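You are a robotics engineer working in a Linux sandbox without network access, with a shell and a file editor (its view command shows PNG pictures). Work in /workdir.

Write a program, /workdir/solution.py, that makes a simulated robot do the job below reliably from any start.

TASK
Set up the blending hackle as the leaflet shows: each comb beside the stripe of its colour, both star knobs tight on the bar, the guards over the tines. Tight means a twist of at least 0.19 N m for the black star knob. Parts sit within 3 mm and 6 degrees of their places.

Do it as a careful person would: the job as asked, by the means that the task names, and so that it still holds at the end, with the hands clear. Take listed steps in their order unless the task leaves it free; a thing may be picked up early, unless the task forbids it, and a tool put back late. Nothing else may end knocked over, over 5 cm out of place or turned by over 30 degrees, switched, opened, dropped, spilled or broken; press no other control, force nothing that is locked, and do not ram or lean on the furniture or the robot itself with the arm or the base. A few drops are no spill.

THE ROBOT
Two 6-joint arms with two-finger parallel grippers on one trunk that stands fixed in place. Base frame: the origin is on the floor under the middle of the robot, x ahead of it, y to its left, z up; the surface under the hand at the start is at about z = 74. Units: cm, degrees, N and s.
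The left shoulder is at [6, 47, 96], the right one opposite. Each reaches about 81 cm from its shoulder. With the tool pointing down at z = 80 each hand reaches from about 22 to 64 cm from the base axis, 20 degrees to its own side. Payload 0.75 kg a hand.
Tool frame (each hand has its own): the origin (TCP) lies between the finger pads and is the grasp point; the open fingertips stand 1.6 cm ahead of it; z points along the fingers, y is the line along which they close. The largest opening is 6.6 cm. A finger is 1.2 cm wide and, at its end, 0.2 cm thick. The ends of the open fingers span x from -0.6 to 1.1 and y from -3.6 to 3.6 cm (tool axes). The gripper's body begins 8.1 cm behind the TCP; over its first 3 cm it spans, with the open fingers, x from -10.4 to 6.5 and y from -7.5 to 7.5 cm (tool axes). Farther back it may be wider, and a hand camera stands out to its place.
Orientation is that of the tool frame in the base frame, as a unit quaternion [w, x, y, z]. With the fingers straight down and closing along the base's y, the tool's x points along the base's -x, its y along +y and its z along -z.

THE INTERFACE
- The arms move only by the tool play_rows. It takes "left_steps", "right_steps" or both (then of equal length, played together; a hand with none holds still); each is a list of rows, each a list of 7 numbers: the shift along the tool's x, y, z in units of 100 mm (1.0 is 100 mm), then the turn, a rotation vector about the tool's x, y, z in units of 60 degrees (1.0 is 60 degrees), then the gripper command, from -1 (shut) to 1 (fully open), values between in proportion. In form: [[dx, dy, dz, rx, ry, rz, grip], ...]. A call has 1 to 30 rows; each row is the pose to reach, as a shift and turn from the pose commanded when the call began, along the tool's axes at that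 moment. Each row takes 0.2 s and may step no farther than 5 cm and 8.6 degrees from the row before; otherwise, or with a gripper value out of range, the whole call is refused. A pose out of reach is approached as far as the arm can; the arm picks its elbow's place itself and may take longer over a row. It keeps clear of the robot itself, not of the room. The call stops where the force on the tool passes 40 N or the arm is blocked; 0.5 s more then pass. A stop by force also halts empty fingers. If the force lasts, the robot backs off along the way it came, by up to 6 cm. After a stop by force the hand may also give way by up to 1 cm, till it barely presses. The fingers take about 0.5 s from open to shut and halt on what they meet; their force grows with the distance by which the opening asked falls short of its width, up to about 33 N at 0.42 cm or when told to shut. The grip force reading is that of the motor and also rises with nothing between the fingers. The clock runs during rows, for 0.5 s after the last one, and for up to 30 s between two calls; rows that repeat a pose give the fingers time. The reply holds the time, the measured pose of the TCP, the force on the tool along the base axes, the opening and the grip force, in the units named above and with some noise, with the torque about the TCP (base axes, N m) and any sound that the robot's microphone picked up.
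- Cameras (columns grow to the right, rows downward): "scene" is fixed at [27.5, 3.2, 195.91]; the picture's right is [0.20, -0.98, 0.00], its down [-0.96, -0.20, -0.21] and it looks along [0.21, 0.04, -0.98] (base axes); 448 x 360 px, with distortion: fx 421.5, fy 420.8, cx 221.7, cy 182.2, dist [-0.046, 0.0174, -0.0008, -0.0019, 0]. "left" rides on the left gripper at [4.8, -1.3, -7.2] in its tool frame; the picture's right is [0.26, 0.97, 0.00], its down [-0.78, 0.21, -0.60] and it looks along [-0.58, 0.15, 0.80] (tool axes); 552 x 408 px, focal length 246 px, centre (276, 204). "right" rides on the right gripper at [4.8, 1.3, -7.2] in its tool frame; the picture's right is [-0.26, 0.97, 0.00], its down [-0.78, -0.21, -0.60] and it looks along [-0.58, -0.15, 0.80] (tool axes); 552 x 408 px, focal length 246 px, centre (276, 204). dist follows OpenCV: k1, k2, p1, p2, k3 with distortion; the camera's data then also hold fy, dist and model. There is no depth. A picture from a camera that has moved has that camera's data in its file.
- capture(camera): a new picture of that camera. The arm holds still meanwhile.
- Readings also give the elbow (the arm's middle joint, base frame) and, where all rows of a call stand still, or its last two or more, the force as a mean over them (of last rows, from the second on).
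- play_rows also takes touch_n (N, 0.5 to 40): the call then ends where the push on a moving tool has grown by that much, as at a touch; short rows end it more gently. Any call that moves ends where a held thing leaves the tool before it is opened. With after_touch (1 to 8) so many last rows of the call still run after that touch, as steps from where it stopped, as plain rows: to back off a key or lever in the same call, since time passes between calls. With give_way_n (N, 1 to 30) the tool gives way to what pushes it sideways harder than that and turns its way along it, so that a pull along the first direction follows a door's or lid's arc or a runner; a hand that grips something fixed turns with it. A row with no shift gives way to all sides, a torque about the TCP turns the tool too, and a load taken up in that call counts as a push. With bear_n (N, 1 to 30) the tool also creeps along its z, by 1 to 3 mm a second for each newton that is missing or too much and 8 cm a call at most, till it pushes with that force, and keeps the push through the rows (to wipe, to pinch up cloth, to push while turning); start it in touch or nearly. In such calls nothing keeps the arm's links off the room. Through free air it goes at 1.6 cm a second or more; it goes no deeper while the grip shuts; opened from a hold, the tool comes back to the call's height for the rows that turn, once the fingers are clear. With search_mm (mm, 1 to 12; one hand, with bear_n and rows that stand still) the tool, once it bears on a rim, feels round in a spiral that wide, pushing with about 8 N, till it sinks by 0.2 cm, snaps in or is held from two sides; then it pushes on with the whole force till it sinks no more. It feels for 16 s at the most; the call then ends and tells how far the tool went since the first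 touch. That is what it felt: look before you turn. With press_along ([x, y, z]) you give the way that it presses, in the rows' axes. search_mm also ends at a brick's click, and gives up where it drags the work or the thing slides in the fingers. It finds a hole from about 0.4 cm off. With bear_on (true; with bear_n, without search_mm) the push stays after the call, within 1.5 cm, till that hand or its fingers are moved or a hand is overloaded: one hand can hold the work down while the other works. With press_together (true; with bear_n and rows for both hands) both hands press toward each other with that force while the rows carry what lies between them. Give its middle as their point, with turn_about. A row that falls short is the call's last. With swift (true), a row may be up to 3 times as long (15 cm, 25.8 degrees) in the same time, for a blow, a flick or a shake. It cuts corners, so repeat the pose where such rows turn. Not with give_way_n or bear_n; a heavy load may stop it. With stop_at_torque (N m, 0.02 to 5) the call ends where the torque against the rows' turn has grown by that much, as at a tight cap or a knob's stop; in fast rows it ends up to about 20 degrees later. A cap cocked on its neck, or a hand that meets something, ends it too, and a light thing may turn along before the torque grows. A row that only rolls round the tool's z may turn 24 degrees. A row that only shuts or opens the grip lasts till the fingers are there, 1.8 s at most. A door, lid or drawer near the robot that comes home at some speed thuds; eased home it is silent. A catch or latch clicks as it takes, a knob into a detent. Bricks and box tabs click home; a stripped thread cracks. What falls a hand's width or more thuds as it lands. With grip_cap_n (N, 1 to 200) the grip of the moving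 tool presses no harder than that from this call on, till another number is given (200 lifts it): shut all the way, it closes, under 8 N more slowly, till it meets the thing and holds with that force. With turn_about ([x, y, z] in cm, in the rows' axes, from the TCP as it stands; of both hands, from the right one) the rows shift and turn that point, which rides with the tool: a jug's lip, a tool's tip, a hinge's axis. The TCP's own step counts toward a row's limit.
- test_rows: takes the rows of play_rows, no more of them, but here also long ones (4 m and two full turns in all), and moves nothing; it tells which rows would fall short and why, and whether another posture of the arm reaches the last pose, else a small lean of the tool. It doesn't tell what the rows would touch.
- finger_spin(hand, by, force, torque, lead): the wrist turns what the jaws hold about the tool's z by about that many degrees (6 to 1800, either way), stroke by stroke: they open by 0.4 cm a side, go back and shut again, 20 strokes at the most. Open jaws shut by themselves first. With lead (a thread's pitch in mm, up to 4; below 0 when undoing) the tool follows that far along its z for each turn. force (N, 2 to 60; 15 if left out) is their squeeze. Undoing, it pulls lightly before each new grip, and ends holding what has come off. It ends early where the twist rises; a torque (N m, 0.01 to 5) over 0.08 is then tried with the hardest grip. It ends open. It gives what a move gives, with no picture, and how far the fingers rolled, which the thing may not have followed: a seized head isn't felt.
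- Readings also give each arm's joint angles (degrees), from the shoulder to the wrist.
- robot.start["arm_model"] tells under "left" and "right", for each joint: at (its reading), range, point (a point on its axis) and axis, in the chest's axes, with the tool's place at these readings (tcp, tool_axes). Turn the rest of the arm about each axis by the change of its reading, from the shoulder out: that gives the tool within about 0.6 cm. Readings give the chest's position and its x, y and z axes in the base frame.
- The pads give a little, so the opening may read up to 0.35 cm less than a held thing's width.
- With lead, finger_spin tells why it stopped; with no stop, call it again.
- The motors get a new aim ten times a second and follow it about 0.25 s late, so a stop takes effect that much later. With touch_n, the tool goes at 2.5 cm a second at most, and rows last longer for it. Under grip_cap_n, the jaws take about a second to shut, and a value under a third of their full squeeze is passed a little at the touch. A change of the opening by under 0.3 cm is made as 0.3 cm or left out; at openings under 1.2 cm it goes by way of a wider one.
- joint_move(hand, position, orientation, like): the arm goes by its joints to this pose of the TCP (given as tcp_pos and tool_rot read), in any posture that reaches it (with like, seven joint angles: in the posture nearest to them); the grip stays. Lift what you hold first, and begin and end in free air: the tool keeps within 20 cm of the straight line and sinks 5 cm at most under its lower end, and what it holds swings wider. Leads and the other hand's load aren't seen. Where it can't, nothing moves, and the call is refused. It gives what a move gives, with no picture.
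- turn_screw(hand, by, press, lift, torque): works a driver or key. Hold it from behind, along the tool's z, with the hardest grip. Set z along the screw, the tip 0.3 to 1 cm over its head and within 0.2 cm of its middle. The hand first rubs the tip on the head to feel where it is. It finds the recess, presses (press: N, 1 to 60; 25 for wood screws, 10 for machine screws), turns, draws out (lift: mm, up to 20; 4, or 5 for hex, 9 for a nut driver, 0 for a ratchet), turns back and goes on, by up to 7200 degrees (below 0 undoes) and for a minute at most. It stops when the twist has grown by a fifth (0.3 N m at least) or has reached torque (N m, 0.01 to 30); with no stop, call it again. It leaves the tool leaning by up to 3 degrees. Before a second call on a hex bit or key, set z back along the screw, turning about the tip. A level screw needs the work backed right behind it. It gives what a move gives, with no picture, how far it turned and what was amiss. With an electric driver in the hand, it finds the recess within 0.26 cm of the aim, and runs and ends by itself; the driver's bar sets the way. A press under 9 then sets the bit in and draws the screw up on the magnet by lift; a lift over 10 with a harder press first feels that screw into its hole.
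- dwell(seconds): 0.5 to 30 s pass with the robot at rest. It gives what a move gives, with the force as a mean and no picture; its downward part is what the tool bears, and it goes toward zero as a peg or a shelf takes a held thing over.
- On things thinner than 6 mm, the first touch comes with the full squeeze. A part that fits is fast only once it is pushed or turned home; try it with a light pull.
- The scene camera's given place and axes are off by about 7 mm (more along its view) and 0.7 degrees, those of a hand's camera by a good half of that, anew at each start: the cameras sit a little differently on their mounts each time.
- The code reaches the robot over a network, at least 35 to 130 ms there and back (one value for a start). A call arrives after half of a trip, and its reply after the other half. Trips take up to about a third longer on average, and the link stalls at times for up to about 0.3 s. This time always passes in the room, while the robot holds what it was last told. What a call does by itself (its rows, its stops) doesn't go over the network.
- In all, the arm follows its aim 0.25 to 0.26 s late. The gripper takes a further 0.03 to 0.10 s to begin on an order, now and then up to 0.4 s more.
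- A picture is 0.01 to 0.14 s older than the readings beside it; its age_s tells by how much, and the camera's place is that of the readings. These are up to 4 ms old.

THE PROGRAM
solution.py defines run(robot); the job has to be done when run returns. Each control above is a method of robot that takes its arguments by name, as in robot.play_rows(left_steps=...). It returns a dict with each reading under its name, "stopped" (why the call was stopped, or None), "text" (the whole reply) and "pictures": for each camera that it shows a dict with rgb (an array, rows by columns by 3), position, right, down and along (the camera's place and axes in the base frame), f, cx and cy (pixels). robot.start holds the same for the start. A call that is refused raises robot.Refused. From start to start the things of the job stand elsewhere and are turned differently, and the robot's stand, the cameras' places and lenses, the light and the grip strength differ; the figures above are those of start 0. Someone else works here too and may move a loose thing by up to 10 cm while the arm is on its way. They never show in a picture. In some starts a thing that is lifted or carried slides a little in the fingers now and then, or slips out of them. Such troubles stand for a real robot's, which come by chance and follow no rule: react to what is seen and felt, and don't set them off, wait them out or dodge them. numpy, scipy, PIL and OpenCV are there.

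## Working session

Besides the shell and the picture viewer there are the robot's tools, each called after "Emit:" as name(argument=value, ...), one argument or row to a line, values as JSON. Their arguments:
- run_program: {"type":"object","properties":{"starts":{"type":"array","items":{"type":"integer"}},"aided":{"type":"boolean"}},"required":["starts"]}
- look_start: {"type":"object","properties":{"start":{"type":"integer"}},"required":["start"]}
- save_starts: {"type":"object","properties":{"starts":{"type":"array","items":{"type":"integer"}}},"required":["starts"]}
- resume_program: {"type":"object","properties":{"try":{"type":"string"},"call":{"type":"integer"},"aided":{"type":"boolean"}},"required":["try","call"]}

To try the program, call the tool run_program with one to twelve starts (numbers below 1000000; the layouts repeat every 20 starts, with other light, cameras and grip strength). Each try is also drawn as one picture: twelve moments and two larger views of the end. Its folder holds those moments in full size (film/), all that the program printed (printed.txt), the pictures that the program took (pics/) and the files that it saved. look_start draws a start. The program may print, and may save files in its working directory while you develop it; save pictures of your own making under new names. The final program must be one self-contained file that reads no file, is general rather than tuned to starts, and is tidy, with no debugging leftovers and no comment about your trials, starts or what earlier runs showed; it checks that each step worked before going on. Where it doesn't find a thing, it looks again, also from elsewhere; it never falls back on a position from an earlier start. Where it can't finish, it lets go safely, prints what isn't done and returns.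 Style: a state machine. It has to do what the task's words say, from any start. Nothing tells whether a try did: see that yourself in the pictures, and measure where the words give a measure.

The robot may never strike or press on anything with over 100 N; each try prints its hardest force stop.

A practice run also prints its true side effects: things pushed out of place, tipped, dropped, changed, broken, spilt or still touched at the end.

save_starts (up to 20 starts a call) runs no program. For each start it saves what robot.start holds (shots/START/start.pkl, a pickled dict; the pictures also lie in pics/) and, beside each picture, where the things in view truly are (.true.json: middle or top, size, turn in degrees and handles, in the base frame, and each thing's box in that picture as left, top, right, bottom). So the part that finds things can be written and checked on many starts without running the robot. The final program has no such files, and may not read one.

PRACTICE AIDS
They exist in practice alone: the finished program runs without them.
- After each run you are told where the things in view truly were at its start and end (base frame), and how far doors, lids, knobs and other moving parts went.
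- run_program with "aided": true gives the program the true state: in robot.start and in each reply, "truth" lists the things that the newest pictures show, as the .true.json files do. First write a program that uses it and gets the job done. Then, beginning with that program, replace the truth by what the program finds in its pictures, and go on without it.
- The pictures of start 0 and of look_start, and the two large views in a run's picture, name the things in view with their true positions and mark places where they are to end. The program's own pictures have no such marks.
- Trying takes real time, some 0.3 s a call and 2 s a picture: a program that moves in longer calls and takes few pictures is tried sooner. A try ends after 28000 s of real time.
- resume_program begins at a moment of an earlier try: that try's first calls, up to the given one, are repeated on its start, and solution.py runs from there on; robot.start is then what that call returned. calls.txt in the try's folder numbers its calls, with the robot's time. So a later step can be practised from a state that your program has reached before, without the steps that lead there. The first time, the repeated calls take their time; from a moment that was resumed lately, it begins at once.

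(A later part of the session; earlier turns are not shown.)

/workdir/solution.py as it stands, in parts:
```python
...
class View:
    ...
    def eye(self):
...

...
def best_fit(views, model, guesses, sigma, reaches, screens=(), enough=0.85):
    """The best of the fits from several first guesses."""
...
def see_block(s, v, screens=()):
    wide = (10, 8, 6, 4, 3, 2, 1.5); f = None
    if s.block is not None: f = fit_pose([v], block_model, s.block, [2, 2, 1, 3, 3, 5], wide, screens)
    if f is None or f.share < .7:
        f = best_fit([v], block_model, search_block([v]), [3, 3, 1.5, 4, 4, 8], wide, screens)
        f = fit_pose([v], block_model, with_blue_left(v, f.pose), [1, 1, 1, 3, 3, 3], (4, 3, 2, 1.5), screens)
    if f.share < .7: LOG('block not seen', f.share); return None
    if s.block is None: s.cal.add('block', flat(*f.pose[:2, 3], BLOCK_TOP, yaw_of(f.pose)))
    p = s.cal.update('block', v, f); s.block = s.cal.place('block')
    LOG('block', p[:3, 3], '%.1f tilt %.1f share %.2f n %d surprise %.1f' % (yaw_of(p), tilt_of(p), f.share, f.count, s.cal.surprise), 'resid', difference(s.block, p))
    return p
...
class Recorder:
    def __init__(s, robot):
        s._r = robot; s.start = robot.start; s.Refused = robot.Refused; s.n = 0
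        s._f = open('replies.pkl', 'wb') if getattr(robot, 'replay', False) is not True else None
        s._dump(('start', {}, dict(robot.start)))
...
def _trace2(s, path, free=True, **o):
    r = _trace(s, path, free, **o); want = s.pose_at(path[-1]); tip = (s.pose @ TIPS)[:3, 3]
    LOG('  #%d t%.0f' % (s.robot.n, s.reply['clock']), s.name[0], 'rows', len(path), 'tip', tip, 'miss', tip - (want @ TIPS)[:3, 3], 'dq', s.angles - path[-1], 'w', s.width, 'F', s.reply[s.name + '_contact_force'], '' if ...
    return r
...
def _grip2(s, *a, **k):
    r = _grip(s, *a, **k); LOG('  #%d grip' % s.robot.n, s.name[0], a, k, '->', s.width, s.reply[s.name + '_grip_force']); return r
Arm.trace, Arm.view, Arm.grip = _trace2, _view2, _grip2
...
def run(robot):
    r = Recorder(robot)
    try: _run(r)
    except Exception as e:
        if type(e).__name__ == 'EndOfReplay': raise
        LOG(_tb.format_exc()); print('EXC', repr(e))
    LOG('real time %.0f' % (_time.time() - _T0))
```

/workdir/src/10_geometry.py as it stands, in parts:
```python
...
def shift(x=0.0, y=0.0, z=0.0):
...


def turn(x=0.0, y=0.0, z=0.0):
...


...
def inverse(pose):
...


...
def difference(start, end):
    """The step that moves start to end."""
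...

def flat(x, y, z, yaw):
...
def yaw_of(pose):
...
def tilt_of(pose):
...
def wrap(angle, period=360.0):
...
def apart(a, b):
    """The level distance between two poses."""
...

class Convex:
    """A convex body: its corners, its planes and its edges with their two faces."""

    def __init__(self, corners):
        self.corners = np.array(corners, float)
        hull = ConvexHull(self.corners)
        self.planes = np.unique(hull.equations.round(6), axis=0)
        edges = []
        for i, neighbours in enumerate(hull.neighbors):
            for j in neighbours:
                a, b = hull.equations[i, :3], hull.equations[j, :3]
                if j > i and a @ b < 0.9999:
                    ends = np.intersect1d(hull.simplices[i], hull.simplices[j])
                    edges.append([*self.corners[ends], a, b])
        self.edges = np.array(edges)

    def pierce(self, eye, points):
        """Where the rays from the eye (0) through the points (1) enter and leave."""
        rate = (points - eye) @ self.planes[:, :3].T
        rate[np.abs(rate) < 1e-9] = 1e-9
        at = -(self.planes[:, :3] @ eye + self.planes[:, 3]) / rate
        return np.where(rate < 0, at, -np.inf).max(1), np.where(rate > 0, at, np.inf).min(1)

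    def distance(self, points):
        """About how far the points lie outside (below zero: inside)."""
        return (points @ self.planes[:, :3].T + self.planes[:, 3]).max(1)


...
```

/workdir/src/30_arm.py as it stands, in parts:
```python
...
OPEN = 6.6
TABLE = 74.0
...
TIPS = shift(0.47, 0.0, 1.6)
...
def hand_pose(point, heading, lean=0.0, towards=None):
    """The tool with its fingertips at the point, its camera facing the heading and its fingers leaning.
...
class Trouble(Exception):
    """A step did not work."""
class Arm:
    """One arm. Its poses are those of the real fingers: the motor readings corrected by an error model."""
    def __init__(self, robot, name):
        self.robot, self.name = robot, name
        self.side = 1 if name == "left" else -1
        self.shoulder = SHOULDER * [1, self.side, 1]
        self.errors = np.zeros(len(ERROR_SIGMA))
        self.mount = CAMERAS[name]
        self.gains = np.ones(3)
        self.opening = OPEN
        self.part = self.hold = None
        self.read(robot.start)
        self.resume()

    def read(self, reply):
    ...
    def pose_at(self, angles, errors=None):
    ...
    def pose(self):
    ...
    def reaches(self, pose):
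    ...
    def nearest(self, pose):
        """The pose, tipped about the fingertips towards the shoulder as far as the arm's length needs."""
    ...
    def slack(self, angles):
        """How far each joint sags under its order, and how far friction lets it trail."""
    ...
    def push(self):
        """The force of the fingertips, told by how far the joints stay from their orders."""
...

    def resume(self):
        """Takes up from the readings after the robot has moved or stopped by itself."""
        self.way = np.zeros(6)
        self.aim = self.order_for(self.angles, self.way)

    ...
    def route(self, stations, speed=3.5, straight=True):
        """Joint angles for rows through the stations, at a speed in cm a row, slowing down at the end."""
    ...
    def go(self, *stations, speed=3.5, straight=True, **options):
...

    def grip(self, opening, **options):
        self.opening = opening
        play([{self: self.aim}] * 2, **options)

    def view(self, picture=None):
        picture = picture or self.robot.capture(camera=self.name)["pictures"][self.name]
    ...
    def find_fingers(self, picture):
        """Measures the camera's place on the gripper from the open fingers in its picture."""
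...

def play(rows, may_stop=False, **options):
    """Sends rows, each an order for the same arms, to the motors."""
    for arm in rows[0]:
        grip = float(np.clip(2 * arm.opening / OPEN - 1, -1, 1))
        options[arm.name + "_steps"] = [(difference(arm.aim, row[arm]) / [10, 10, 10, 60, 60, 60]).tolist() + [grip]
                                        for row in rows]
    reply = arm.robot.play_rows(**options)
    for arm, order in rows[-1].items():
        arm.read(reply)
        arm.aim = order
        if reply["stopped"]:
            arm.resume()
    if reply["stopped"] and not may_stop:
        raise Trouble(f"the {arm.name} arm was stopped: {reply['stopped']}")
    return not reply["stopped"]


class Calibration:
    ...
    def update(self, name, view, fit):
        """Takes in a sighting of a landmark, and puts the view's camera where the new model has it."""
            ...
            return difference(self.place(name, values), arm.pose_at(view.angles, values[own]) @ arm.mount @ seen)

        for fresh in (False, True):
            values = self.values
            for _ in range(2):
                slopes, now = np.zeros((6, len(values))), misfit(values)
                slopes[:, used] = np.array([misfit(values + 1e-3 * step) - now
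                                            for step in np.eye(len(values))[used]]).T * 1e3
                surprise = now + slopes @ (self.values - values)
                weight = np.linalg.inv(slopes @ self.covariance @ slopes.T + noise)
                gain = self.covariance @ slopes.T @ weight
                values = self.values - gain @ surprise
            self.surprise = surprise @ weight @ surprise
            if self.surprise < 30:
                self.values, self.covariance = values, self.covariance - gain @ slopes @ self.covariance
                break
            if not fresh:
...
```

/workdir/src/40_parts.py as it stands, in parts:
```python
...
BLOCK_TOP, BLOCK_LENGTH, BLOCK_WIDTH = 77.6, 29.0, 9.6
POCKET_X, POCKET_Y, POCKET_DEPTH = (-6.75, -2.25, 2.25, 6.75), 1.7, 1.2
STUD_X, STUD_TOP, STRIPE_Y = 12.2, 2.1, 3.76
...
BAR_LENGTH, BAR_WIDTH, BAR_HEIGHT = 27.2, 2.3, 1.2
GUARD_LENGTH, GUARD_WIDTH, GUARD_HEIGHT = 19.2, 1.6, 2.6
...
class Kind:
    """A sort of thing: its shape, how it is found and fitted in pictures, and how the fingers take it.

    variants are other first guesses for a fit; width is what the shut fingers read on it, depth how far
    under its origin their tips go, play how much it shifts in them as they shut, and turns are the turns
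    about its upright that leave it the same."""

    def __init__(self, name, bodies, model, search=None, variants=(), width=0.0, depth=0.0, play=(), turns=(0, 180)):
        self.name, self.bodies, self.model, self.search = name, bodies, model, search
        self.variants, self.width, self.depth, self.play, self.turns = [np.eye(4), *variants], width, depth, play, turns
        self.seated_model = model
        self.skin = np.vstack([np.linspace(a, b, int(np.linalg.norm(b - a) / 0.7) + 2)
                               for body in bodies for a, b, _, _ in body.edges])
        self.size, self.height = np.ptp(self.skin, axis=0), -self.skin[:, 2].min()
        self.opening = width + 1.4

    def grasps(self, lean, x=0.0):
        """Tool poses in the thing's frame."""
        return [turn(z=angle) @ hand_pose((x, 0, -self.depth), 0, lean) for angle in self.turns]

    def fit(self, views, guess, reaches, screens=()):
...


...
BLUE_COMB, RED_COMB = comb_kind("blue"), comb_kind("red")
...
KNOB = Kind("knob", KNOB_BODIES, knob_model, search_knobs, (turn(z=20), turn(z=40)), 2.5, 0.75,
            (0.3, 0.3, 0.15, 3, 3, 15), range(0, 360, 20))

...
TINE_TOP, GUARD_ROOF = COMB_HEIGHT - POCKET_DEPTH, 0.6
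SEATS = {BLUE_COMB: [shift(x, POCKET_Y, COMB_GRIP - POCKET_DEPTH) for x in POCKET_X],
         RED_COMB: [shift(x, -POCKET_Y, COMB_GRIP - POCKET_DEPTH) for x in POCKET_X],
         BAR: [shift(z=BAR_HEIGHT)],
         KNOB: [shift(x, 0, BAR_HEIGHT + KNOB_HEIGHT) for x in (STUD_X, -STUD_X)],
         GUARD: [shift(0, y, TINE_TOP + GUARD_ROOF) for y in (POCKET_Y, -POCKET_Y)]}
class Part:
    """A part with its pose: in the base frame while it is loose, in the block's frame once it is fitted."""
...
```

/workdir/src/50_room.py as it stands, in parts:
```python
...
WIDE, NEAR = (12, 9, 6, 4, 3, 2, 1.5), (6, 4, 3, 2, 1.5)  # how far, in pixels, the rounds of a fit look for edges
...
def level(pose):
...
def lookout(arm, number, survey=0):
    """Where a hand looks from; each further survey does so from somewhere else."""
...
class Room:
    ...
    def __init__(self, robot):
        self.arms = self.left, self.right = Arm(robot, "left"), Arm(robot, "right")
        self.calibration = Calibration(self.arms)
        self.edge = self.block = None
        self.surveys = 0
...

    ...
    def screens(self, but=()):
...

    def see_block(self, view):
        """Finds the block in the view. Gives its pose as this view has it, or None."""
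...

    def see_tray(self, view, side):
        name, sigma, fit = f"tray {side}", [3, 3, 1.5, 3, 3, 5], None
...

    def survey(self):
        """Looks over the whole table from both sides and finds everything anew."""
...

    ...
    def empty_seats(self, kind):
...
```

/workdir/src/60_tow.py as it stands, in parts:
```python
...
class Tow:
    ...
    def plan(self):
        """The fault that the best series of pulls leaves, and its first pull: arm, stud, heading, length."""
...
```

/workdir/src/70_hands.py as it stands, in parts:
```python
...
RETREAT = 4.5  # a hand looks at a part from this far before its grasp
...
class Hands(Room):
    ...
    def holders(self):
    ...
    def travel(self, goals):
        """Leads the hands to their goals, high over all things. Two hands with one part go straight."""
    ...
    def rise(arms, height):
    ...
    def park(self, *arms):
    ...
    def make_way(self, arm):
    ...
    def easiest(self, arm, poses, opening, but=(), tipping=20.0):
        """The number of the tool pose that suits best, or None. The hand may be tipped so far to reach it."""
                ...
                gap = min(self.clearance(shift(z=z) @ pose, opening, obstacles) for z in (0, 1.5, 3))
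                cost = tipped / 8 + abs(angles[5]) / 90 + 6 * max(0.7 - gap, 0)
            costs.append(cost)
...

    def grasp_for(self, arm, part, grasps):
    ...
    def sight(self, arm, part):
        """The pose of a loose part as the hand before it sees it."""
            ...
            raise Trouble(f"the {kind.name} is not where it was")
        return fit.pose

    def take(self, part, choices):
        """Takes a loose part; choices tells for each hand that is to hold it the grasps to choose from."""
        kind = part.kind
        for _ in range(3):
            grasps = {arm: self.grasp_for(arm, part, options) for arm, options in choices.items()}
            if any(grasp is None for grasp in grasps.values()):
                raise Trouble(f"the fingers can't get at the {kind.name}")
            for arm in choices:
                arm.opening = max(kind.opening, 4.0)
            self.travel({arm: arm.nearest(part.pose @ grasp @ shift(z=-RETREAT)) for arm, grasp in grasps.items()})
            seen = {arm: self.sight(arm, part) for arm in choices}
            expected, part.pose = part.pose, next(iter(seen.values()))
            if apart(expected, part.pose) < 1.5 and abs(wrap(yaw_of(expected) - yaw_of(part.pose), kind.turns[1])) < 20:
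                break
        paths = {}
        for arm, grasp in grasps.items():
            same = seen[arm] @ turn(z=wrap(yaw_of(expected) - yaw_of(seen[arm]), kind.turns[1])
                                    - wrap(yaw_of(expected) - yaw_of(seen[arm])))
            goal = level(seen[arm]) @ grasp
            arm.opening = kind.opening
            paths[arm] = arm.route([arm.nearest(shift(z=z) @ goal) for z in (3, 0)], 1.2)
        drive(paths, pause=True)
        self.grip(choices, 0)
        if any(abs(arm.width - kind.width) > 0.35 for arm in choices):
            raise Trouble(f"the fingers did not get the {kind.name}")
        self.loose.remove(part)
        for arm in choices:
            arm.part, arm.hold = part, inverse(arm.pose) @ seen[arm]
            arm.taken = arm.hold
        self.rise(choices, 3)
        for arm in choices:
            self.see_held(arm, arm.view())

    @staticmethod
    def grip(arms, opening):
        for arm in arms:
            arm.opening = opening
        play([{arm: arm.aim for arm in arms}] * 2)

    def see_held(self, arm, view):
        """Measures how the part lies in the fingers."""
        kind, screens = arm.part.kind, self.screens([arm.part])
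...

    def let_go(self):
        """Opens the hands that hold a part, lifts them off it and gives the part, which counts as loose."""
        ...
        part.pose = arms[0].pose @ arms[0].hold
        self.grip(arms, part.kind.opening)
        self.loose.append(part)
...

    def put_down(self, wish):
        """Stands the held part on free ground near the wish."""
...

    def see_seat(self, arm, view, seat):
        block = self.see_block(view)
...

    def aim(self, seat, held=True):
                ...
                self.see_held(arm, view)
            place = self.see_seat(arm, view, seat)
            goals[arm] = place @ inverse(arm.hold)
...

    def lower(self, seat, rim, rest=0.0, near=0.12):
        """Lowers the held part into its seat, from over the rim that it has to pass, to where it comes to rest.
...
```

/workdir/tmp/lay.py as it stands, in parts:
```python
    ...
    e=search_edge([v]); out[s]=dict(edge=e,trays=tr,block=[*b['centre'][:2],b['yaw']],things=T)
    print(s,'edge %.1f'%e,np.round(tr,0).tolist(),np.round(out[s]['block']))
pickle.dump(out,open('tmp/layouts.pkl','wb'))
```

```bash
cd /workdir && python - <<'EOF'
def sub(path, a, b, count=1):
    s = open(path).read(); assert a in s, (path, a); open(path, 'w').write(s.replace(a, b, count))
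s = open('src/70_hands.py').read()
i, j = s.index('    def take(self'), s.index('    def see_held')
s = s[:i] + '''    def take(self, part, choices):
        """Takes a loose part; choices tells for each hand that is to hold it the grasps to choose from."""
        kind, seen = part.kind, None
        for _ in range(4):
            grasps = {arm: self.grasp_for(arm, part, options) for arm, options in choices.items()}
            if any(grasp is None for grasp in grasps.values()):
                raise Trouble(f"the fingers can't get at the {kind.name}")
            hovers = {arm: arm.nearest(part.pose @ grasp @ shift(z=-RETREAT)) for arm, grasp in grasps.items()}
            if seen and all(within(arm.pose, hover, 2, 25) for arm, hover in hovers.items()):
                break
            for arm in choices:
                arm.opening = max(kind.opening, 4.0)
            self.travel(hovers)
            seen = {arm: self.sight(arm, part) for arm in choices}
            part.pose = next(iter(seen.values()))
        else:
            raise Trouble(f"the {kind.name} does not stay in one place")
        grip(choices, kind.opening)
        drive({arm: arm.route([arm.nearest(shift(z=z) @ seen[arm] @ grasp) for z in (3, 0)], 1.2)
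               for arm, grasp in grasps.items()})
        grip(choices, 0)
        if any(abs(arm.width - kind.width) > 0.35 for arm in choices):
            raise Trouble(f"the fingers did not get the {kind.name}")
        self.loose.remove(part)
        for arm in choices:
            arm.part = part
            arm.hold = arm.taken = inverse(arm.pose) @ seen[arm]
        self.rise(choices, 3)
        for arm in choices:
            self.see_held(arm, arm.view())

''' + s[j:]
s = s.replace("self.grip(arms, part.kind.opening)", "grip(arms, part.kind.opening)")
s = s.replace("        return fit.pose\n\n    def take", "        turned = yaw_of(fit.pose) - yaw_of(part.pose)\n        return fit.pose @ turn(z=wrap(turned, kind.symmetry) - turned)\n\n    def take")
s = s.replace("cost = tipped / 8 + abs(angles[5]) / 90 + 6 * max(0.7 - gap, 0)", "cost = tipped / 8 + abs(angles[5]) / 90 + abs(angles[5] - arm.angles[5]) / 300 + 6 * max(0.7 - gap, 0)")
s = s.replace("def see_seat(self, arm, view, seat)", "def see_seat(self, view, seat)").replace("self.see_seat(arm, view, seat)", "self.see_seat(view, seat)")
open('src/70_hands.py', 'w').write(s)

sub('src/10_geometry.py', "class Convex:", '''def within(a, b, cm, degrees):
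    step = difference(a, b)
    return np.linalg.norm(step[:3]) < cm and np.linalg.norm(step[3:]) < degrees


class Convex:''')
sub('src/30_arm.py', '''    def grip(self, opening, **options):
        self.opening = opening
        play([{self: self.aim}] * 2, **options)

''', '')
sub('src/30_arm.py', '''def play(rows''', '''def grip(arms, opening):
    for arm in arms:
        arm.opening = opening
    play([{arm: arm.aim for arm in arms}] * 2)


def play(rows''')
sub('src/30_arm.py', "self.part = self.hold = None", "self.part = self.hold = self.taken = None  # what it holds; how that lies in it now, and did at first")
sub('src/30_arm.py', '''    def resume(self):''', '''    def twist(self):
        """The torque about the fingers' direction, in N m."""
        return abs(self.pose[:3, 2] @ self.reply[self.name + "_torque"])

    def resume(self):''')
sub('src/40_parts.py', "play=(), turns=(0, 180)):", "play=(), symmetry=180):")
sub('src/40_parts.py', "self.variants, self.width, self.depth, self.play, self.turns = [np.eye(4), *variants], width, depth, play, turns",
    "self.variants, self.width, self.depth, self.play = [np.eye(4), *variants], width, depth, play\n        self.symmetry, self.turns = symmetry, (0, 180) if symmetry == 180 else range(0, 360, 15)")
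sub('src/40_parts.py', "(0.3, 0.3, 0.15, 3, 3, 15), range(0, 360, 20))", "(0.3, 0.3, 0.15, 3, 3, 15), 60)")
sub('src/40_parts.py', "and turns are the turns\n    about its upright that leave it the same.", "and symmetry is the turn\n    about its upright that leaves it the same.")
EOF
cat > src/90_job.py <<'EOF'


# ------------------------------------------------------------------ the job

TIGHT = 0.26  # N m; what a knob is turned to, with a margin over what the task asks
KNOB_RIM, KNOB_REST = STUD_TOP - BAR_HEIGHT + 0.1, 0.7  # over its seat: on top of the stud, and on the thread's start
SETBACKS = 10


class State(enum.Enum):
    CALIBRATE, SURVEY, CHOOSE, TOW, COMB, BAR, KNOB, TIGHTEN, GUARD, INSPECT, RECOVER, FINISH, END = range(13)


STEPS = {BLUE_COMB: State.COMB, RED_COMB: State.COMB, BAR: State.BAR, KNOB: State.KNOB, GUARD: State.GUARD}


class Job(Hands):
    """The state machine. Each state has a method of its name, which checks its work and gives the next state."""

    def __init__(self, robot):
        super().__init__(robot)
        self.robot = robot
        self.kind = None  # of the part that is next by the leaflet
        self.slack = []  # the knobs that are on their studs and not tight yet
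        self.towed_to = None
        self.pulls = self.setbacks = 0

    def run(self):
        state = State.CALIBRATE
        while state is not State.END:
            state = self.step(state)

    def step(self, state):
        try:
            return getattr(self, state.name.lower())()
        except (Trouble, self.robot.Refused) as trouble:
            print(f"{state.name.lower()}: {trouble}")
            self.setbacks += 1
            if state is State.FINISH:
                return State.END
            return State.RECOVER if self.setbacks < SETBACKS else State.FINISH

    def calibrate(self):
        for arm in self.arms:
            if not arm.find_fingers(self.robot.start["pictures"][arm.name]):
                arm.go(lookout(arm, 0), straight=False)
                arm.find_fingers(self.robot.capture(camera=arm.name)["pictures"][arm.name])
        return State.SURVEY

    def survey(self):
        self.park(*self.arms)
        for arm in self.arms:
            arm.opening = OPEN
        self.look_round()
        return State.CHOOSE

    def choose(self):
        self.kind = next((kind for kind in SEATS if self.empty_seats(kind)), None)
        if self.kind is None and not self.slack:
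            return State.INSPECT
        if self.towed_to is None or not within(self.block, self.towed_to, 4, 10):
            return State.TOW
        if self.slack:
            return State.TIGHTEN
        if not self.parts(self.kind):
            raise Trouble(f"no {self.kind.name} is to be seen")
        return STEPS[self.kind]

    def parts(self, kind):
        return [part for part in self.loose if part.kind is kind]

    def nearest_arm(self, pose):
        return min(self.arms, key=lambda arm: arm.distance(pose[:3, 3]))

    # -- the block

    def tow(self):
        """One step towards having the block where both arms reach all of its places."""
        fault, pull = Tow(self).plan()
        for bar in self.parts(BAR):
            if self.pulls < 10 and Tow(self, [bar]).plan()[0] < fault - 0.5:
                self.pulls += 1
                return self.pass_on(bar, self.trays.get(-1, bar.pose @ shift(y=-15)), [BAR.grasps(lean) for lean in (5, 20)])
        if pull is None or self.pulls >= 14:
            self.towed_to = self.block
            return State.CHOOSE
        self.pulls += 1
        self.pull(*pull)
        return State.TOW

    def pull(self, side, end, heading, length):
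        """Drags the block by a stud, with the fingers closing along the way."""
        arm, way = self.left if side > 0 else self.right, turn(z=heading)[:3, 0]
        handle = shift(end * STUD_X, 0, 1.25 + BAR_HEIGHT * (not self.empty_seats(BAR)))
        point = (self.block @ handle)[:3, 3]
        bearing = arm.bearing(point)
        facing = bearing + wrap(heading + 90 - bearing, 180)
        lean = next((lean for lean in range(0, 36, 2) if all(
            arm.reaches(hand_pose(point + step, facing, lean, bearing)) for step in (0, length * way))), 36) + 2
        lift = 0.012 * lean * abs(np.cos(np.radians(heading - bearing)))

        def grasp(block):
            return hand_pose((block @ handle)[:3, 3] + [0, 0, lift], facing, lean, bearing) @ shift(z=0.85)

        self.make_way(arm)
        arm.opening = 4.0
        self.travel({arm: arm.nearest(grasp(self.block) @ shift(z=-6))})
        before = self.block
        start = grasp(self.see_seat(arm.view(), np.eye(4)))
        if not within(before, self.block, 1.5, 4):
            return
        arm.opening = 2.2
        arm.go(start @ shift(z=-2.5), start, speed=1.0, pause=True)
        grip([arm], 0)
        force, origin = np.zeros(3), arm.tips
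        for step in range(int(length / 2) + 5):
            gone = (arm.tips - origin) @ way
            if gone > length - 0.6 or arm.width < 0.3:
                break
            goal = arm.nearest(shift(*way * min(gone + (2 if step > 1 else 1), length)) @ start)
            if not arm.go(goal, speed=1.0, free=False, push=np.r_[force[:2], 7], may_stop=True):
                break
            force = arm.push()
        arm.go(arm.pose, free=False)
        grip([arm], 2.4)
        self.block = shift(*(arm.tips - origin)[:2]) @ self.block
        arm.opening = 4.0
        arm.go(arm.nearest(arm.pose @ shift(z=-3)), speed=1.5)
        self.travel({arm: lookout(arm, 3)})
        self.see_seat(arm.view(), np.eye(4))

    # -- the parts

    def relay(self, kind):
        """The place behind the block where the hands pass a part to each other."""
        along = self.block @ turn(z=0 if self.block[1, 0] > 0 else 180)
        return along @ shift(0, -RELAY, TABLE - BLOCK_TOP + kind.height)

    def pass_on(self, part, wish, choices):
        """The nearer hand moves a part to free ground near the wish."""
        arm = self.nearest_arm(part.pose)
        self.make_way(arm)
        self.take(part, {arm: next((grasps for grasps in choices if self.grasp_for(arm, part, grasps) is not None), choices[-1])})
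        self.put_down(wish)
        return State.CHOOSE

    def turned_for(self, arm, seat):
        """The seat, turned the way that suits the hand that holds its part."""
        ways = [seat @ turn(z=angle) for angle in arm.part.kind.turns]
        best = self.easiest(arm, [self.block @ way @ inverse(arm.hold) for way in ways], 0)
        if best is None:
            raise Trouble(f"the {arm.part.kind.name}'s place is out of reach")
        return ways[best]

    def confirm(self, arm, part, seat, rim, rest=0.0):
        """Looks whether the part that was let go sits in its seat. If so it counts as fitted."""
        kind, view = part.kind, arm.view()
        place = self.see_seat(view, seat)
        fit = best_fit([view], kind.seated_model, [place @ shift(z=z) for z in (rest, rim)],
                       [0.2, 0.2, 0.3, 2, 2, 20 if kind is KNOB else 2], NEAR, self.screens([part]), 1)
        miss = difference(place, fit.pose)
        if fit.share < 0.45:
            raise Trouble(f"the {kind.name} is not seen in its place")
        if np.linalg.norm(miss[:2]) > 0.3 or miss[2] > max((rim + rest) / 2, 0.3):
            part.pose = fit.pose
            self.setbacks += 0.5
            return False
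        self.loose.remove(part)
        self.fitted.append(part)
        part.pose = seat
        return True

    def next_part(self, kind):
        """The loose part to take next: one that lies on the block, or else the nearest."""
        return min(self.parts(kind), key=lambda part: self.nearest_arm(part.pose).distance(part.pose[:3, 3])
                   - 100 * (part.pose[2, 3] - kind.height > BLOCK_TOP - POCKET_DEPTH - 0.3))

    def comb(self):
        comb = self.next_part(self.kind)
        arm = self.nearest_arm(comb.pose)
        seat = max(self.empty_seats(self.kind), key=lambda seat: arm.distance((self.block @ seat)[:3, 3]))
        lean = next((lean for lean in range(4, 44, 2) if any(
            arm.reaches(self.block @ seat @ shift(z=2.5) @ grasp) for grasp in self.kind.grasps(lean))), 44) + 2
        self.make_way(arm)
        self.take(comb, {arm: self.kind.grasps(lean)})
        seat = self.turned_for(arm, seat)
        self.lower(seat, POCKET_DEPTH)
        self.confirm(arm, self.let_go(), seat, POCKET_DEPTH)
        return State.CHOOSE

    def bar(self):
        bar = self.next_part(BAR)
        bar.pose = bar.pose @ turn(z=0 if bar.pose[1, 0] > 0 else 180)
        choices = {self.right: BAR.grasps(BAR_LEAN, -BAR_GRIP)[:1], self.left: BAR.grasps(BAR_LEAN, -BAR_GRIP)[1:]}
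        if any(self.easiest(arm, [bar.pose @ grasps[0]], BAR.opening, [bar], 1) is None for arm, grasps in choices.items()):
            wish = self.relay(BAR)
            lean = next((lean for lean in range(4, 40, 2) if self.right.reaches(wish @ BAR.grasps(lean)[0])), 40) + 4
            return self.pass_on(bar, wish, [BAR.grasps(lean)])
        self.take(bar, choices)
        seat = SEATS[BAR][0] @ turn(z=0 if self.block[1, 0] > 0 else 180)
        self.lower(seat, STUD_TOP)
        self.confirm(self.right, self.let_go(), seat, STUD_TOP)
        return State.CHOOSE

    def knob(self):
        seat = max(self.empty_seats(KNOB), key=lambda seat: (self.block @ seat)[1, 3])
        arm, knob = self.nearest_arm(self.block @ seat), self.next_part(KNOB)
        if self.grasp_for(arm, knob, KNOB.grasps(LEAN)) is None:
            return self.pass_on(knob, self.relay(KNOB) @ shift(x=3 * arm.side), [KNOB.grasps(25)])
        self.make_way(arm)
        self.take(knob, {arm: KNOB.grasps(LEAN)})
        seat = seat @ turn(z=180 * (seat[0, 3] > 0))
        held = seat @ turn(z=yaw_of(KNOB.grasps(LEAN)[0] @ arm.hold))
        self.lower(held, KNOB_RIM, KNOB_REST)
        self.slack.append(knob)
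        self.fitted.append(knob)
        knob.pose, arm.part = seat @ shift(z=KNOB_REST), None
        return State.TIGHTEN

    def tighten(self):
        """Turns a knob down its stud, stroke by stroke, till the wrist feels the twist that it is to have."""
        knob = self.slack[0]
        seat = flat(*knob.pose[:2, 3], SEATS[KNOB][0][2, 3], yaw_of(knob.pose))
        place, height = self.block @ seat, knob.pose[2, 3] - seat[2, 3]
        arm = self.nearest_arm(place)

        def grasp(angle):
            return arm.nearest(place @ shift(z=height) @ turn(z=angle) @ KNOB.grasps(LEAN)[0])

        if apart(arm.pose, place) > 2:
            self.make_way(arm)
            arm.opening = KNOB.opening
            self.travel({arm: arm.nearest(shift(z=3) @ grasp(0))})
            place = self.see_seat(arm.view(), seat)
            arm.go(grasp(0), speed=1.0)
        else:
            arm.go(grasp(-STROKE), free=False)
        snug = False
        for _ in range(60):
            arm.opening = KNOB.width + 0.9
            arm.go(grasp(STROKE), pause=True)
            view = arm.view()
            place = self.see_seat(view, seat)
            fit = best_fit([view], knob_model, [place @ shift(z=height) @ variant for variant in KNOB.variants],
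                           [0.1, 0.1, 0.2, 1, 1, 20], NEAR, self.screens([knob]), 0.9)
            if fit.share < 0.5:
                self.slack.remove(knob)
                self.fitted.remove(knob)
                raise Trouble("the knob is not on its stud")
            height = difference(place, fit.pose)[2]
            knob.pose = seat @ shift(z=height)
            if apart(arm.pose, grasp(STROKE)) > 0.2:
                arm.go(grasp(STROKE))
            grip([arm], 0)
            through = arm.go(grasp(-STROKE), speed=0.8 if snug else 3.5, free=False, may_stop=True,
                             stop_at_torque=TIGHT + 0.04)
            if height < 0.35 and arm.twist() >= TIGHT:
                self.slack.remove(knob)
                break
            snug = height < 0.35 and (not through or arm.twist() > 0.1)
        grip([arm], KNOB.width + 0.9)
        arm.go(grasp(0))
        self.rise([arm], 3)
        if knob in self.slack:
            raise Trouble("the knob does not get tight")
        return State.CHOOSE

    def guard(self):
        guard = self.next_part(GUARD)
        arm = self.nearest_arm(guard.pose)
        seat = max(self.empty_seats(GUARD), key=lambda seat: (self.block @ seat)[0, 3])
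        self.make_way(arm)
        self.take(guard, {arm: GUARD.grasps(LEAN, -GUARD_GRIP)})
        seat = self.turned_for(arm, seat)
        self.lower(seat, GUARD_HEIGHT - GUARD_ROOF)
        self.confirm(arm, self.let_go(), seat, GUARD_HEIGHT - GUARD_ROOF)
        return State.CHOOSE

    # -- the end

    def inspect(self):
        return State.FINISH

    def recover(self):
        """Sets down what is held and gets the hands clear, so that the table can be looked over anew."""
        for arm in self.arms:
            arm.resume()
        if self.holders():
            part = self.holders()[0].part
            try:
                self.put_down(level(part.pose))
            except Trouble:
                self.let_go()
        for arm in self.arms:
            if arm.opening == 0:
                grip([arm], arm.width + 1.4)
        return State.SURVEY

    def finish(self):
        self.recover()
        self.park(*self.arms)
        left = [f"{len(self.empty_seats(kind))} x {kind.name} not fitted" for kind in SEATS if self.empty_seats(kind)]
        left += ["a knob is not tight"] * bool(self.slack)
        print("Not done: " + ", ".join(left) if left else "The hackle is set up.")
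        return State.END


def run(robot):
    Job(robot).run()
EOF
sed -i 's/    def survey(self):\n        """Looks over/XX/' src/50_room.py
python - <<'EOF'
s=open('/workdir/src/50_room.py').read().replace('def survey(self):','def look_round(self):'); open('/workdir/src/50_room.py','w').write(s)
EOF
cat > dev/hooks.py <<'EOF'

# ---- dev hooks
import pickle as _pickle, time as _time, traceback as _tb, sys as _sys, copyreg as _cr
np.set_printoptions(linewidth=220, suppress=True, precision=2)
_logf = None
_T0 = _time.time()
VIEWS = []; FITS = []
STOP = globals().get('STOP')
def LOG(*a):
    global _logf
    if _logf is None: _logf = open(globals().get('LOGNAME', 'log.txt'), 'w')
    print(*a, file=_logf, flush=True)
class Recorder:
    def __init__(s, robot):
        s._r = robot; s.start = robot.start; s.Refused = robot.Refused; s.n = 0
        s._f = open('replies.pkl', 'wb') if getattr(robot, 'replay', False) is not True else None
        s._dump(('start', {}, dict(robot.start)))
    def _dump(s, x):
        if s._f: _pickle.dump(x, s._f); s._f.flush()
    def __getattr__(s, k):
        def call(**kw):
            try: rep = getattr(s._r, k)(**kw)
            except s.Refused as e:
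                s._dump((k, kw, str(e))); LOG('REFUSED', k, e); raise
            s.n += 1; s._dump((k, kw, dict(rep)))
            if k not in ('play_rows', 'capture') or rep.get('stopped'): LOG('#%d' % s.n, 'STOP', k, {a: b for a, b in kw.items() if 'steps' not in a}, rep['text'].split('\n')[0][:300])
            if 'sound' in rep['text'] or 'heard' in rep['text']: LOG('#%d' % s.n, 'SOUND', [l for l in rep['text'].split('\n') if 'sound' in l or 'heard' in l])
            return rep
        return call
_drive, _view, _grip, _fit = drive, Arm.view, grip, fit_pose
def drive(paths, free=True, **o):
    r = _drive(paths, free, **o)
    for s, path in paths.items():
        want = s.pose_at(path[-1])
        LOG('    #%d t%.0f' % (s.robot.n, s.reply['clock']), s.name[0], 'rows', len(path), 'tip', s.tips, 'miss', s.tips - (want @ TIPS)[:3, 3], 'lean %.0f' % (180 - tilt_of(s.pose)), 'w', s.width, 'F', s.reply[s.name + '_contact_force'], '' if free else 'push %s twist %.2f' % (s.push(), s.twist()))
    return r
def _view2(s, picture=None):
    v = _view(s, picture); v.n = s.robot.n; v.width = s.width
    if getattr(s.robot._r, 'replay', False) is True: VIEWS.append(v)
    return v
def fit_pose(views, model, pose, sigma, reaches=(6, 4, 3, 2, 1.5), screens=(), prior=None, contrast=5.0):
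    f = _fit(views, model, pose, sigma, reaches, screens, prior, contrast); f.views, f.model, f.screens, f.guess = views, model, screens, pose
    return f
def grip(arms, opening):
    _grip(arms, opening)
    for s in arms: LOG('    #%d grip' % s.robot.n, s.name[0], '%.1f' % opening, '->', s.width, s.reply[s.name + '_grip_force'])
Arm.view = _view2
def _P(p): return '%s yaw %.0f tilt %.0f' % (p[:3, 3], yaw_of(p), tilt_of(p))
def _watch(cls, name, tell):
    """logs a method's local variables when it ends"""
    inner = getattr(cls, name)
    def outer(*a, **k):
        got = {}
        def prof(fr, ev, arg):
            if ev == 'return' and fr.f_code is inner.__code__: got.update(fr.f_locals)
        def tr(fr, ev, arg):
            if fr.f_code is inner.__code__:
                fr.f_trace_lines = False
                def loc(fr, ev, arg):
                    if ev == 'return': got.update(fr.f_locals)
                    return loc
                _sys.settrace(lambda *x: None); return loc
        old = _sys.gettrace(); _sys.settrace(tr); r = None
        try:
            r = inner(*a, **k); return r
        finally:
            _sys.settrace(old)
            try:
                L = type('L', (), got); f = got.get('fit'); v = got.get('view')
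                if f is not None and v is not None and VIEWS: FITS.append((name, v, f))
                LOG('  ' + name, '#%d%s' % (v.n, v.arm.name[0]) if v is not None else '', 'share %.2f n %d' % (f.share, f.count) if f is not None else '', tell(L, r))
            except Exception as e: LOG('  ' + name, 'log failed', repr(e))
    setattr(cls, name, outer)
_watch(Room, 'see_block', lambda L, r: 'NONE' if r is None else '%s surprise %.0f resid %s' % (_P(L.self.block), L.self.calibration.surprise, difference(L.self.block, L.seen)))
_watch(Room, 'see_tray', lambda L, r: _P(L.fit.pose) + ' surprise %.0f' % getattr(L.self.calibration, 'surprise', -1))
_watch(Room, 'spot', lambda L, r: L.kind.name + ' edge %.1f ' % L.self.edge + ''.join('\n      %s %.2f %d' % (_P(f.pose), f.share, f.count) for f in L.fits) + '\n      -> %d' % len(r))
_watch(Hands, 'sight', lambda L, r: '%s %s off %s' % (L.kind.name, _P(L.fit.pose), difference(L.part.pose, L.fit.pose)))
_watch(Hands, 'see_held', lambda L, r: '%s moved %s' % (L.kind.name, difference(L.arm.taken, L.arm.hold)))
_watch(Hands, 'aim', lambda L, r: 'MISS %s' % ' '.join(map(str, r[1])))
_watch(Job, 'confirm', lambda L, r: 'CONFIRM %s %s %s' % (L.kind.name, r, L.miss))
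_watch(Job, 'pull', lambda L, r: 'PULL %s lean %d gone %.1f' % ((L.side, L.end, L.heading, L.length), L.lean, getattr(L, 'gone', -1)))
_watch(Tow, 'plan', lambda L, r: 'fault %.1f %s' % r)
for _n, _t in globals().get('WATCH', {}).items(): _watch(*_n, _t)
_step = Job.step
class _Pick(_pickle.Pickler):
    def persistent_id(s, o):
        if isinstance(o, Recorder): return 'robot'
        if isinstance(o, Kind): return o.name
        if isinstance(o, type) and o.__name__ in ('Job', 'Arm', 'Part', 'Calibration'): return 'class ' + o.__name__
def _state(j):
    """plain data of a job"""
    parts = {id(p): p for p in j.loose + j.fitted + [a.part for a in j.arms if a.part]}
    def enc(o):
        if isinstance(o, Part): return ('part', id(o))
        if isinstance(o, Kind): return ('kind', o.name)
        if isinstance(o, list): return [enc(x) for x in o]
        return o
    d = lambda o, skip: {k: enc(v) for k, v in vars(o).items() if k not in skip}
    return dict(job=d(j, ('arms', 'left', 'right', 'robot', 'calibration')), arms=[d(a, ('robot', 'reply')) for a in j.arms],
                cal=d(j.calibration, ('arms',)), parts={k: d(p, ()) for k, p in parts.items()})
def _restore(j, st):
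    kinds = {k.name: k for k in SEATS}; parts = {k: Part.__new__(Part) for k in st['parts']}
    def dec(o):
        if isinstance(o, tuple) and len(o) == 2 and isinstance(o[0], str) and o[0] == 'part': return parts[o[1]]
        if isinstance(o, tuple) and len(o) == 2 and isinstance(o[0], str) and o[0] == 'kind': return kinds[o[1]]
        if isinstance(o, list): return [dec(x) for x in o]
        return o
    for o, d in [(j, st['job']), (j.calibration, st['cal']), *zip(j.arms, st['arms']), *((parts[k], d) for k, d in st['parts'].items())]:
        vars(o).update({k: dec(v) for k, v in d.items()})
def _step2(s, state):
    LOG('=== %s #%d t%.0f real %.0f' % (state.name, s.robot.n, max(a.reply['clock'] for a in s.arms), _time.time() - _T0))
    if s.robot._f and state is not State.CHOOSE:
        with open('states.pkl', 'ab') as f: _pickle.dump((s.robot.n, state.name, _state(s)), f)
    if STOP and STOP(s, state): return State.END
    return _step(s, state)
Job.step = _step2
_print = print
def print(*a, **k):
    if 'file' not in k: LOG('!!!', *a)
    _print(*a, **k)
def run(robot):
    global JOB
    r = Recorder(robot)
    try:
        JOB = Job(r)
        if 'RESUME' in globals():
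            import base64
            n, name, st = _pickle.loads(base64.b64decode(RESUME)); _restore(JOB, st); r.n = n; state = State[name]
            while state is not State.END: state = JOB.step(state)
        else: JOB.run()
    except Exception as e:
        if type(e).__name__ == 'EndOfReplay': raise
        LOG(_tb.format_exc()); print('EXC', repr(e))
    LOG('real time %.0f' % (_time.time() - _T0))
EOF
cat > build.sh <<'EOF'
#!/bin/bash
# build.sh final | dev [python lines put before the hooks]
cd /workdir
case "$1" in
 final) cat src/[0-9]*.py > solution.py;;
 dev) { cat src/[0-9]*.py; echo; echo "$2"; cat dev/hooks.py; } > solution.py;;
esac
python -m py_compile solution.py
EOF
./build.sh dev "STOP = lambda j, s: s is State.COMB" && python -m pyflakes solution.py 2>/dev/null | head
```

```text
(no output)
```

```bash
cd /workdir && ./build.sh dev
```

```text
(no output)
```

Emit:
run_program(
  starts=[1],
)

```text
start 1: the program ran to its end; ended at 400 s after 248 calls; force stops 0; side effects: none; picture: runs/019_start1/film.png
truly, at the start (base frame, cm): hackle block middle [45.2, 0.8, 76.8], turned -137.0 degrees; fine blue comb middle [54.6, 41.1, 79.2], turned 21.0 degrees; fine blue comb middle [48.9, 32.5, 79.2], turned -44.0 degrees; fine blue comb middle [30.5, 27.4, 79.2], turned -58.0 degrees; fine blue comb middle [56.2, 25.0, 79.2], turned 85.0 degrees; coarse red comb middle [54.5, 36.6, 79.2], turned -12.0 degrees; coarse red comb middle [39.3, 40.9, 79.2], turned -106.0 degrees; coarse red comb middle [36.6, 25.2, 79.2], turned 107.0 degrees; coarse red comb middle [30.2, 37.0, 79.2], turned 38.0 degrees; clamp bar middle [43.7, -24.5, 75.9], turned -7.0 degrees; tine guard middle [43.0, -30.5, 76.6], turned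 -7.0 degrees; tine guard middle [42.4, -36.0, 76.6], turned -7.0 degrees; black star knob middle [33.6, -38.9, 75.5], turned 44.0 degrees; black star knob middle [38.3, -41.3, 75.5], turned 30.0 degrees; hackle comb tray middle [43.2, 33.7, 74.6], turned -86.0 degrees; hackle bar tray middle [42.7, -33.0, 74.6], turned -97.0 degrees
truly, at the end (base frame, cm): hackle block middle [37.0, 1.4, 76.8], turned -107.0 degrees; fine blue comb middle [54.6, 41.1, 79.2], turned 21.0 degrees; fine blue comb middle [38.0, -1.3, 81.0], turned -107.0 degrees; fine blue comb middle [36.6, -5.6, 81.0], turned -107.0 degrees; fine blue comb middle [39.3, 3.0, 81.0], turned 73.0 degrees; coarse red comb middle [54.5, 36.6, 79.2], turned -12.0 degrees; coarse red comb middle [39.3, 40.9, 79.2], turned -106.0 degrees; coarse red comb middle [36.6, 25.2, 79.2], turned 107.0 degrees; coarse red comb middle [30.2, 37.0, 79.2], turned 38.0 degrees; clamp bar middle [43.7, -24.5, 75.9], turned -7.0 degrees; tine guard middle [43.0, -30.5, 76.6], turned -7.0 degrees; tine guard middle [42.4, -36.0, 76.6], turned -7.0 degrees; black star knob middle [33.6, -38.9, 75.5], turned 44.0 degrees; black star knob middle [38.3, -41.3, 75.5], turned 30.0 degrees; hackle bar tray middle [42.7, -33.0, 74.6], turned -97.0 degrees; hackle comb tray middle [43.2, 33.7, 74.6], turned -86.0 degrees
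choose: no blue comb is to be seen
choose: no blue comb is to be seen
choose: no blue comb is to be seen
choose: no blue comb is to be seen
choose: no blue comb is to be seen
choose: no blue comb is to be seen
choose: no blue comb is to be seen
choose: no blue comb is to be seen
choose: no blue comb is to be seen
choose: no blue comb is to be seen
Not done: 1 x blue comb not fitted, 4 x red comb not fitted, 1 x bar not fitted, 2 x knob not fitted, 2 x guard not fitted
```

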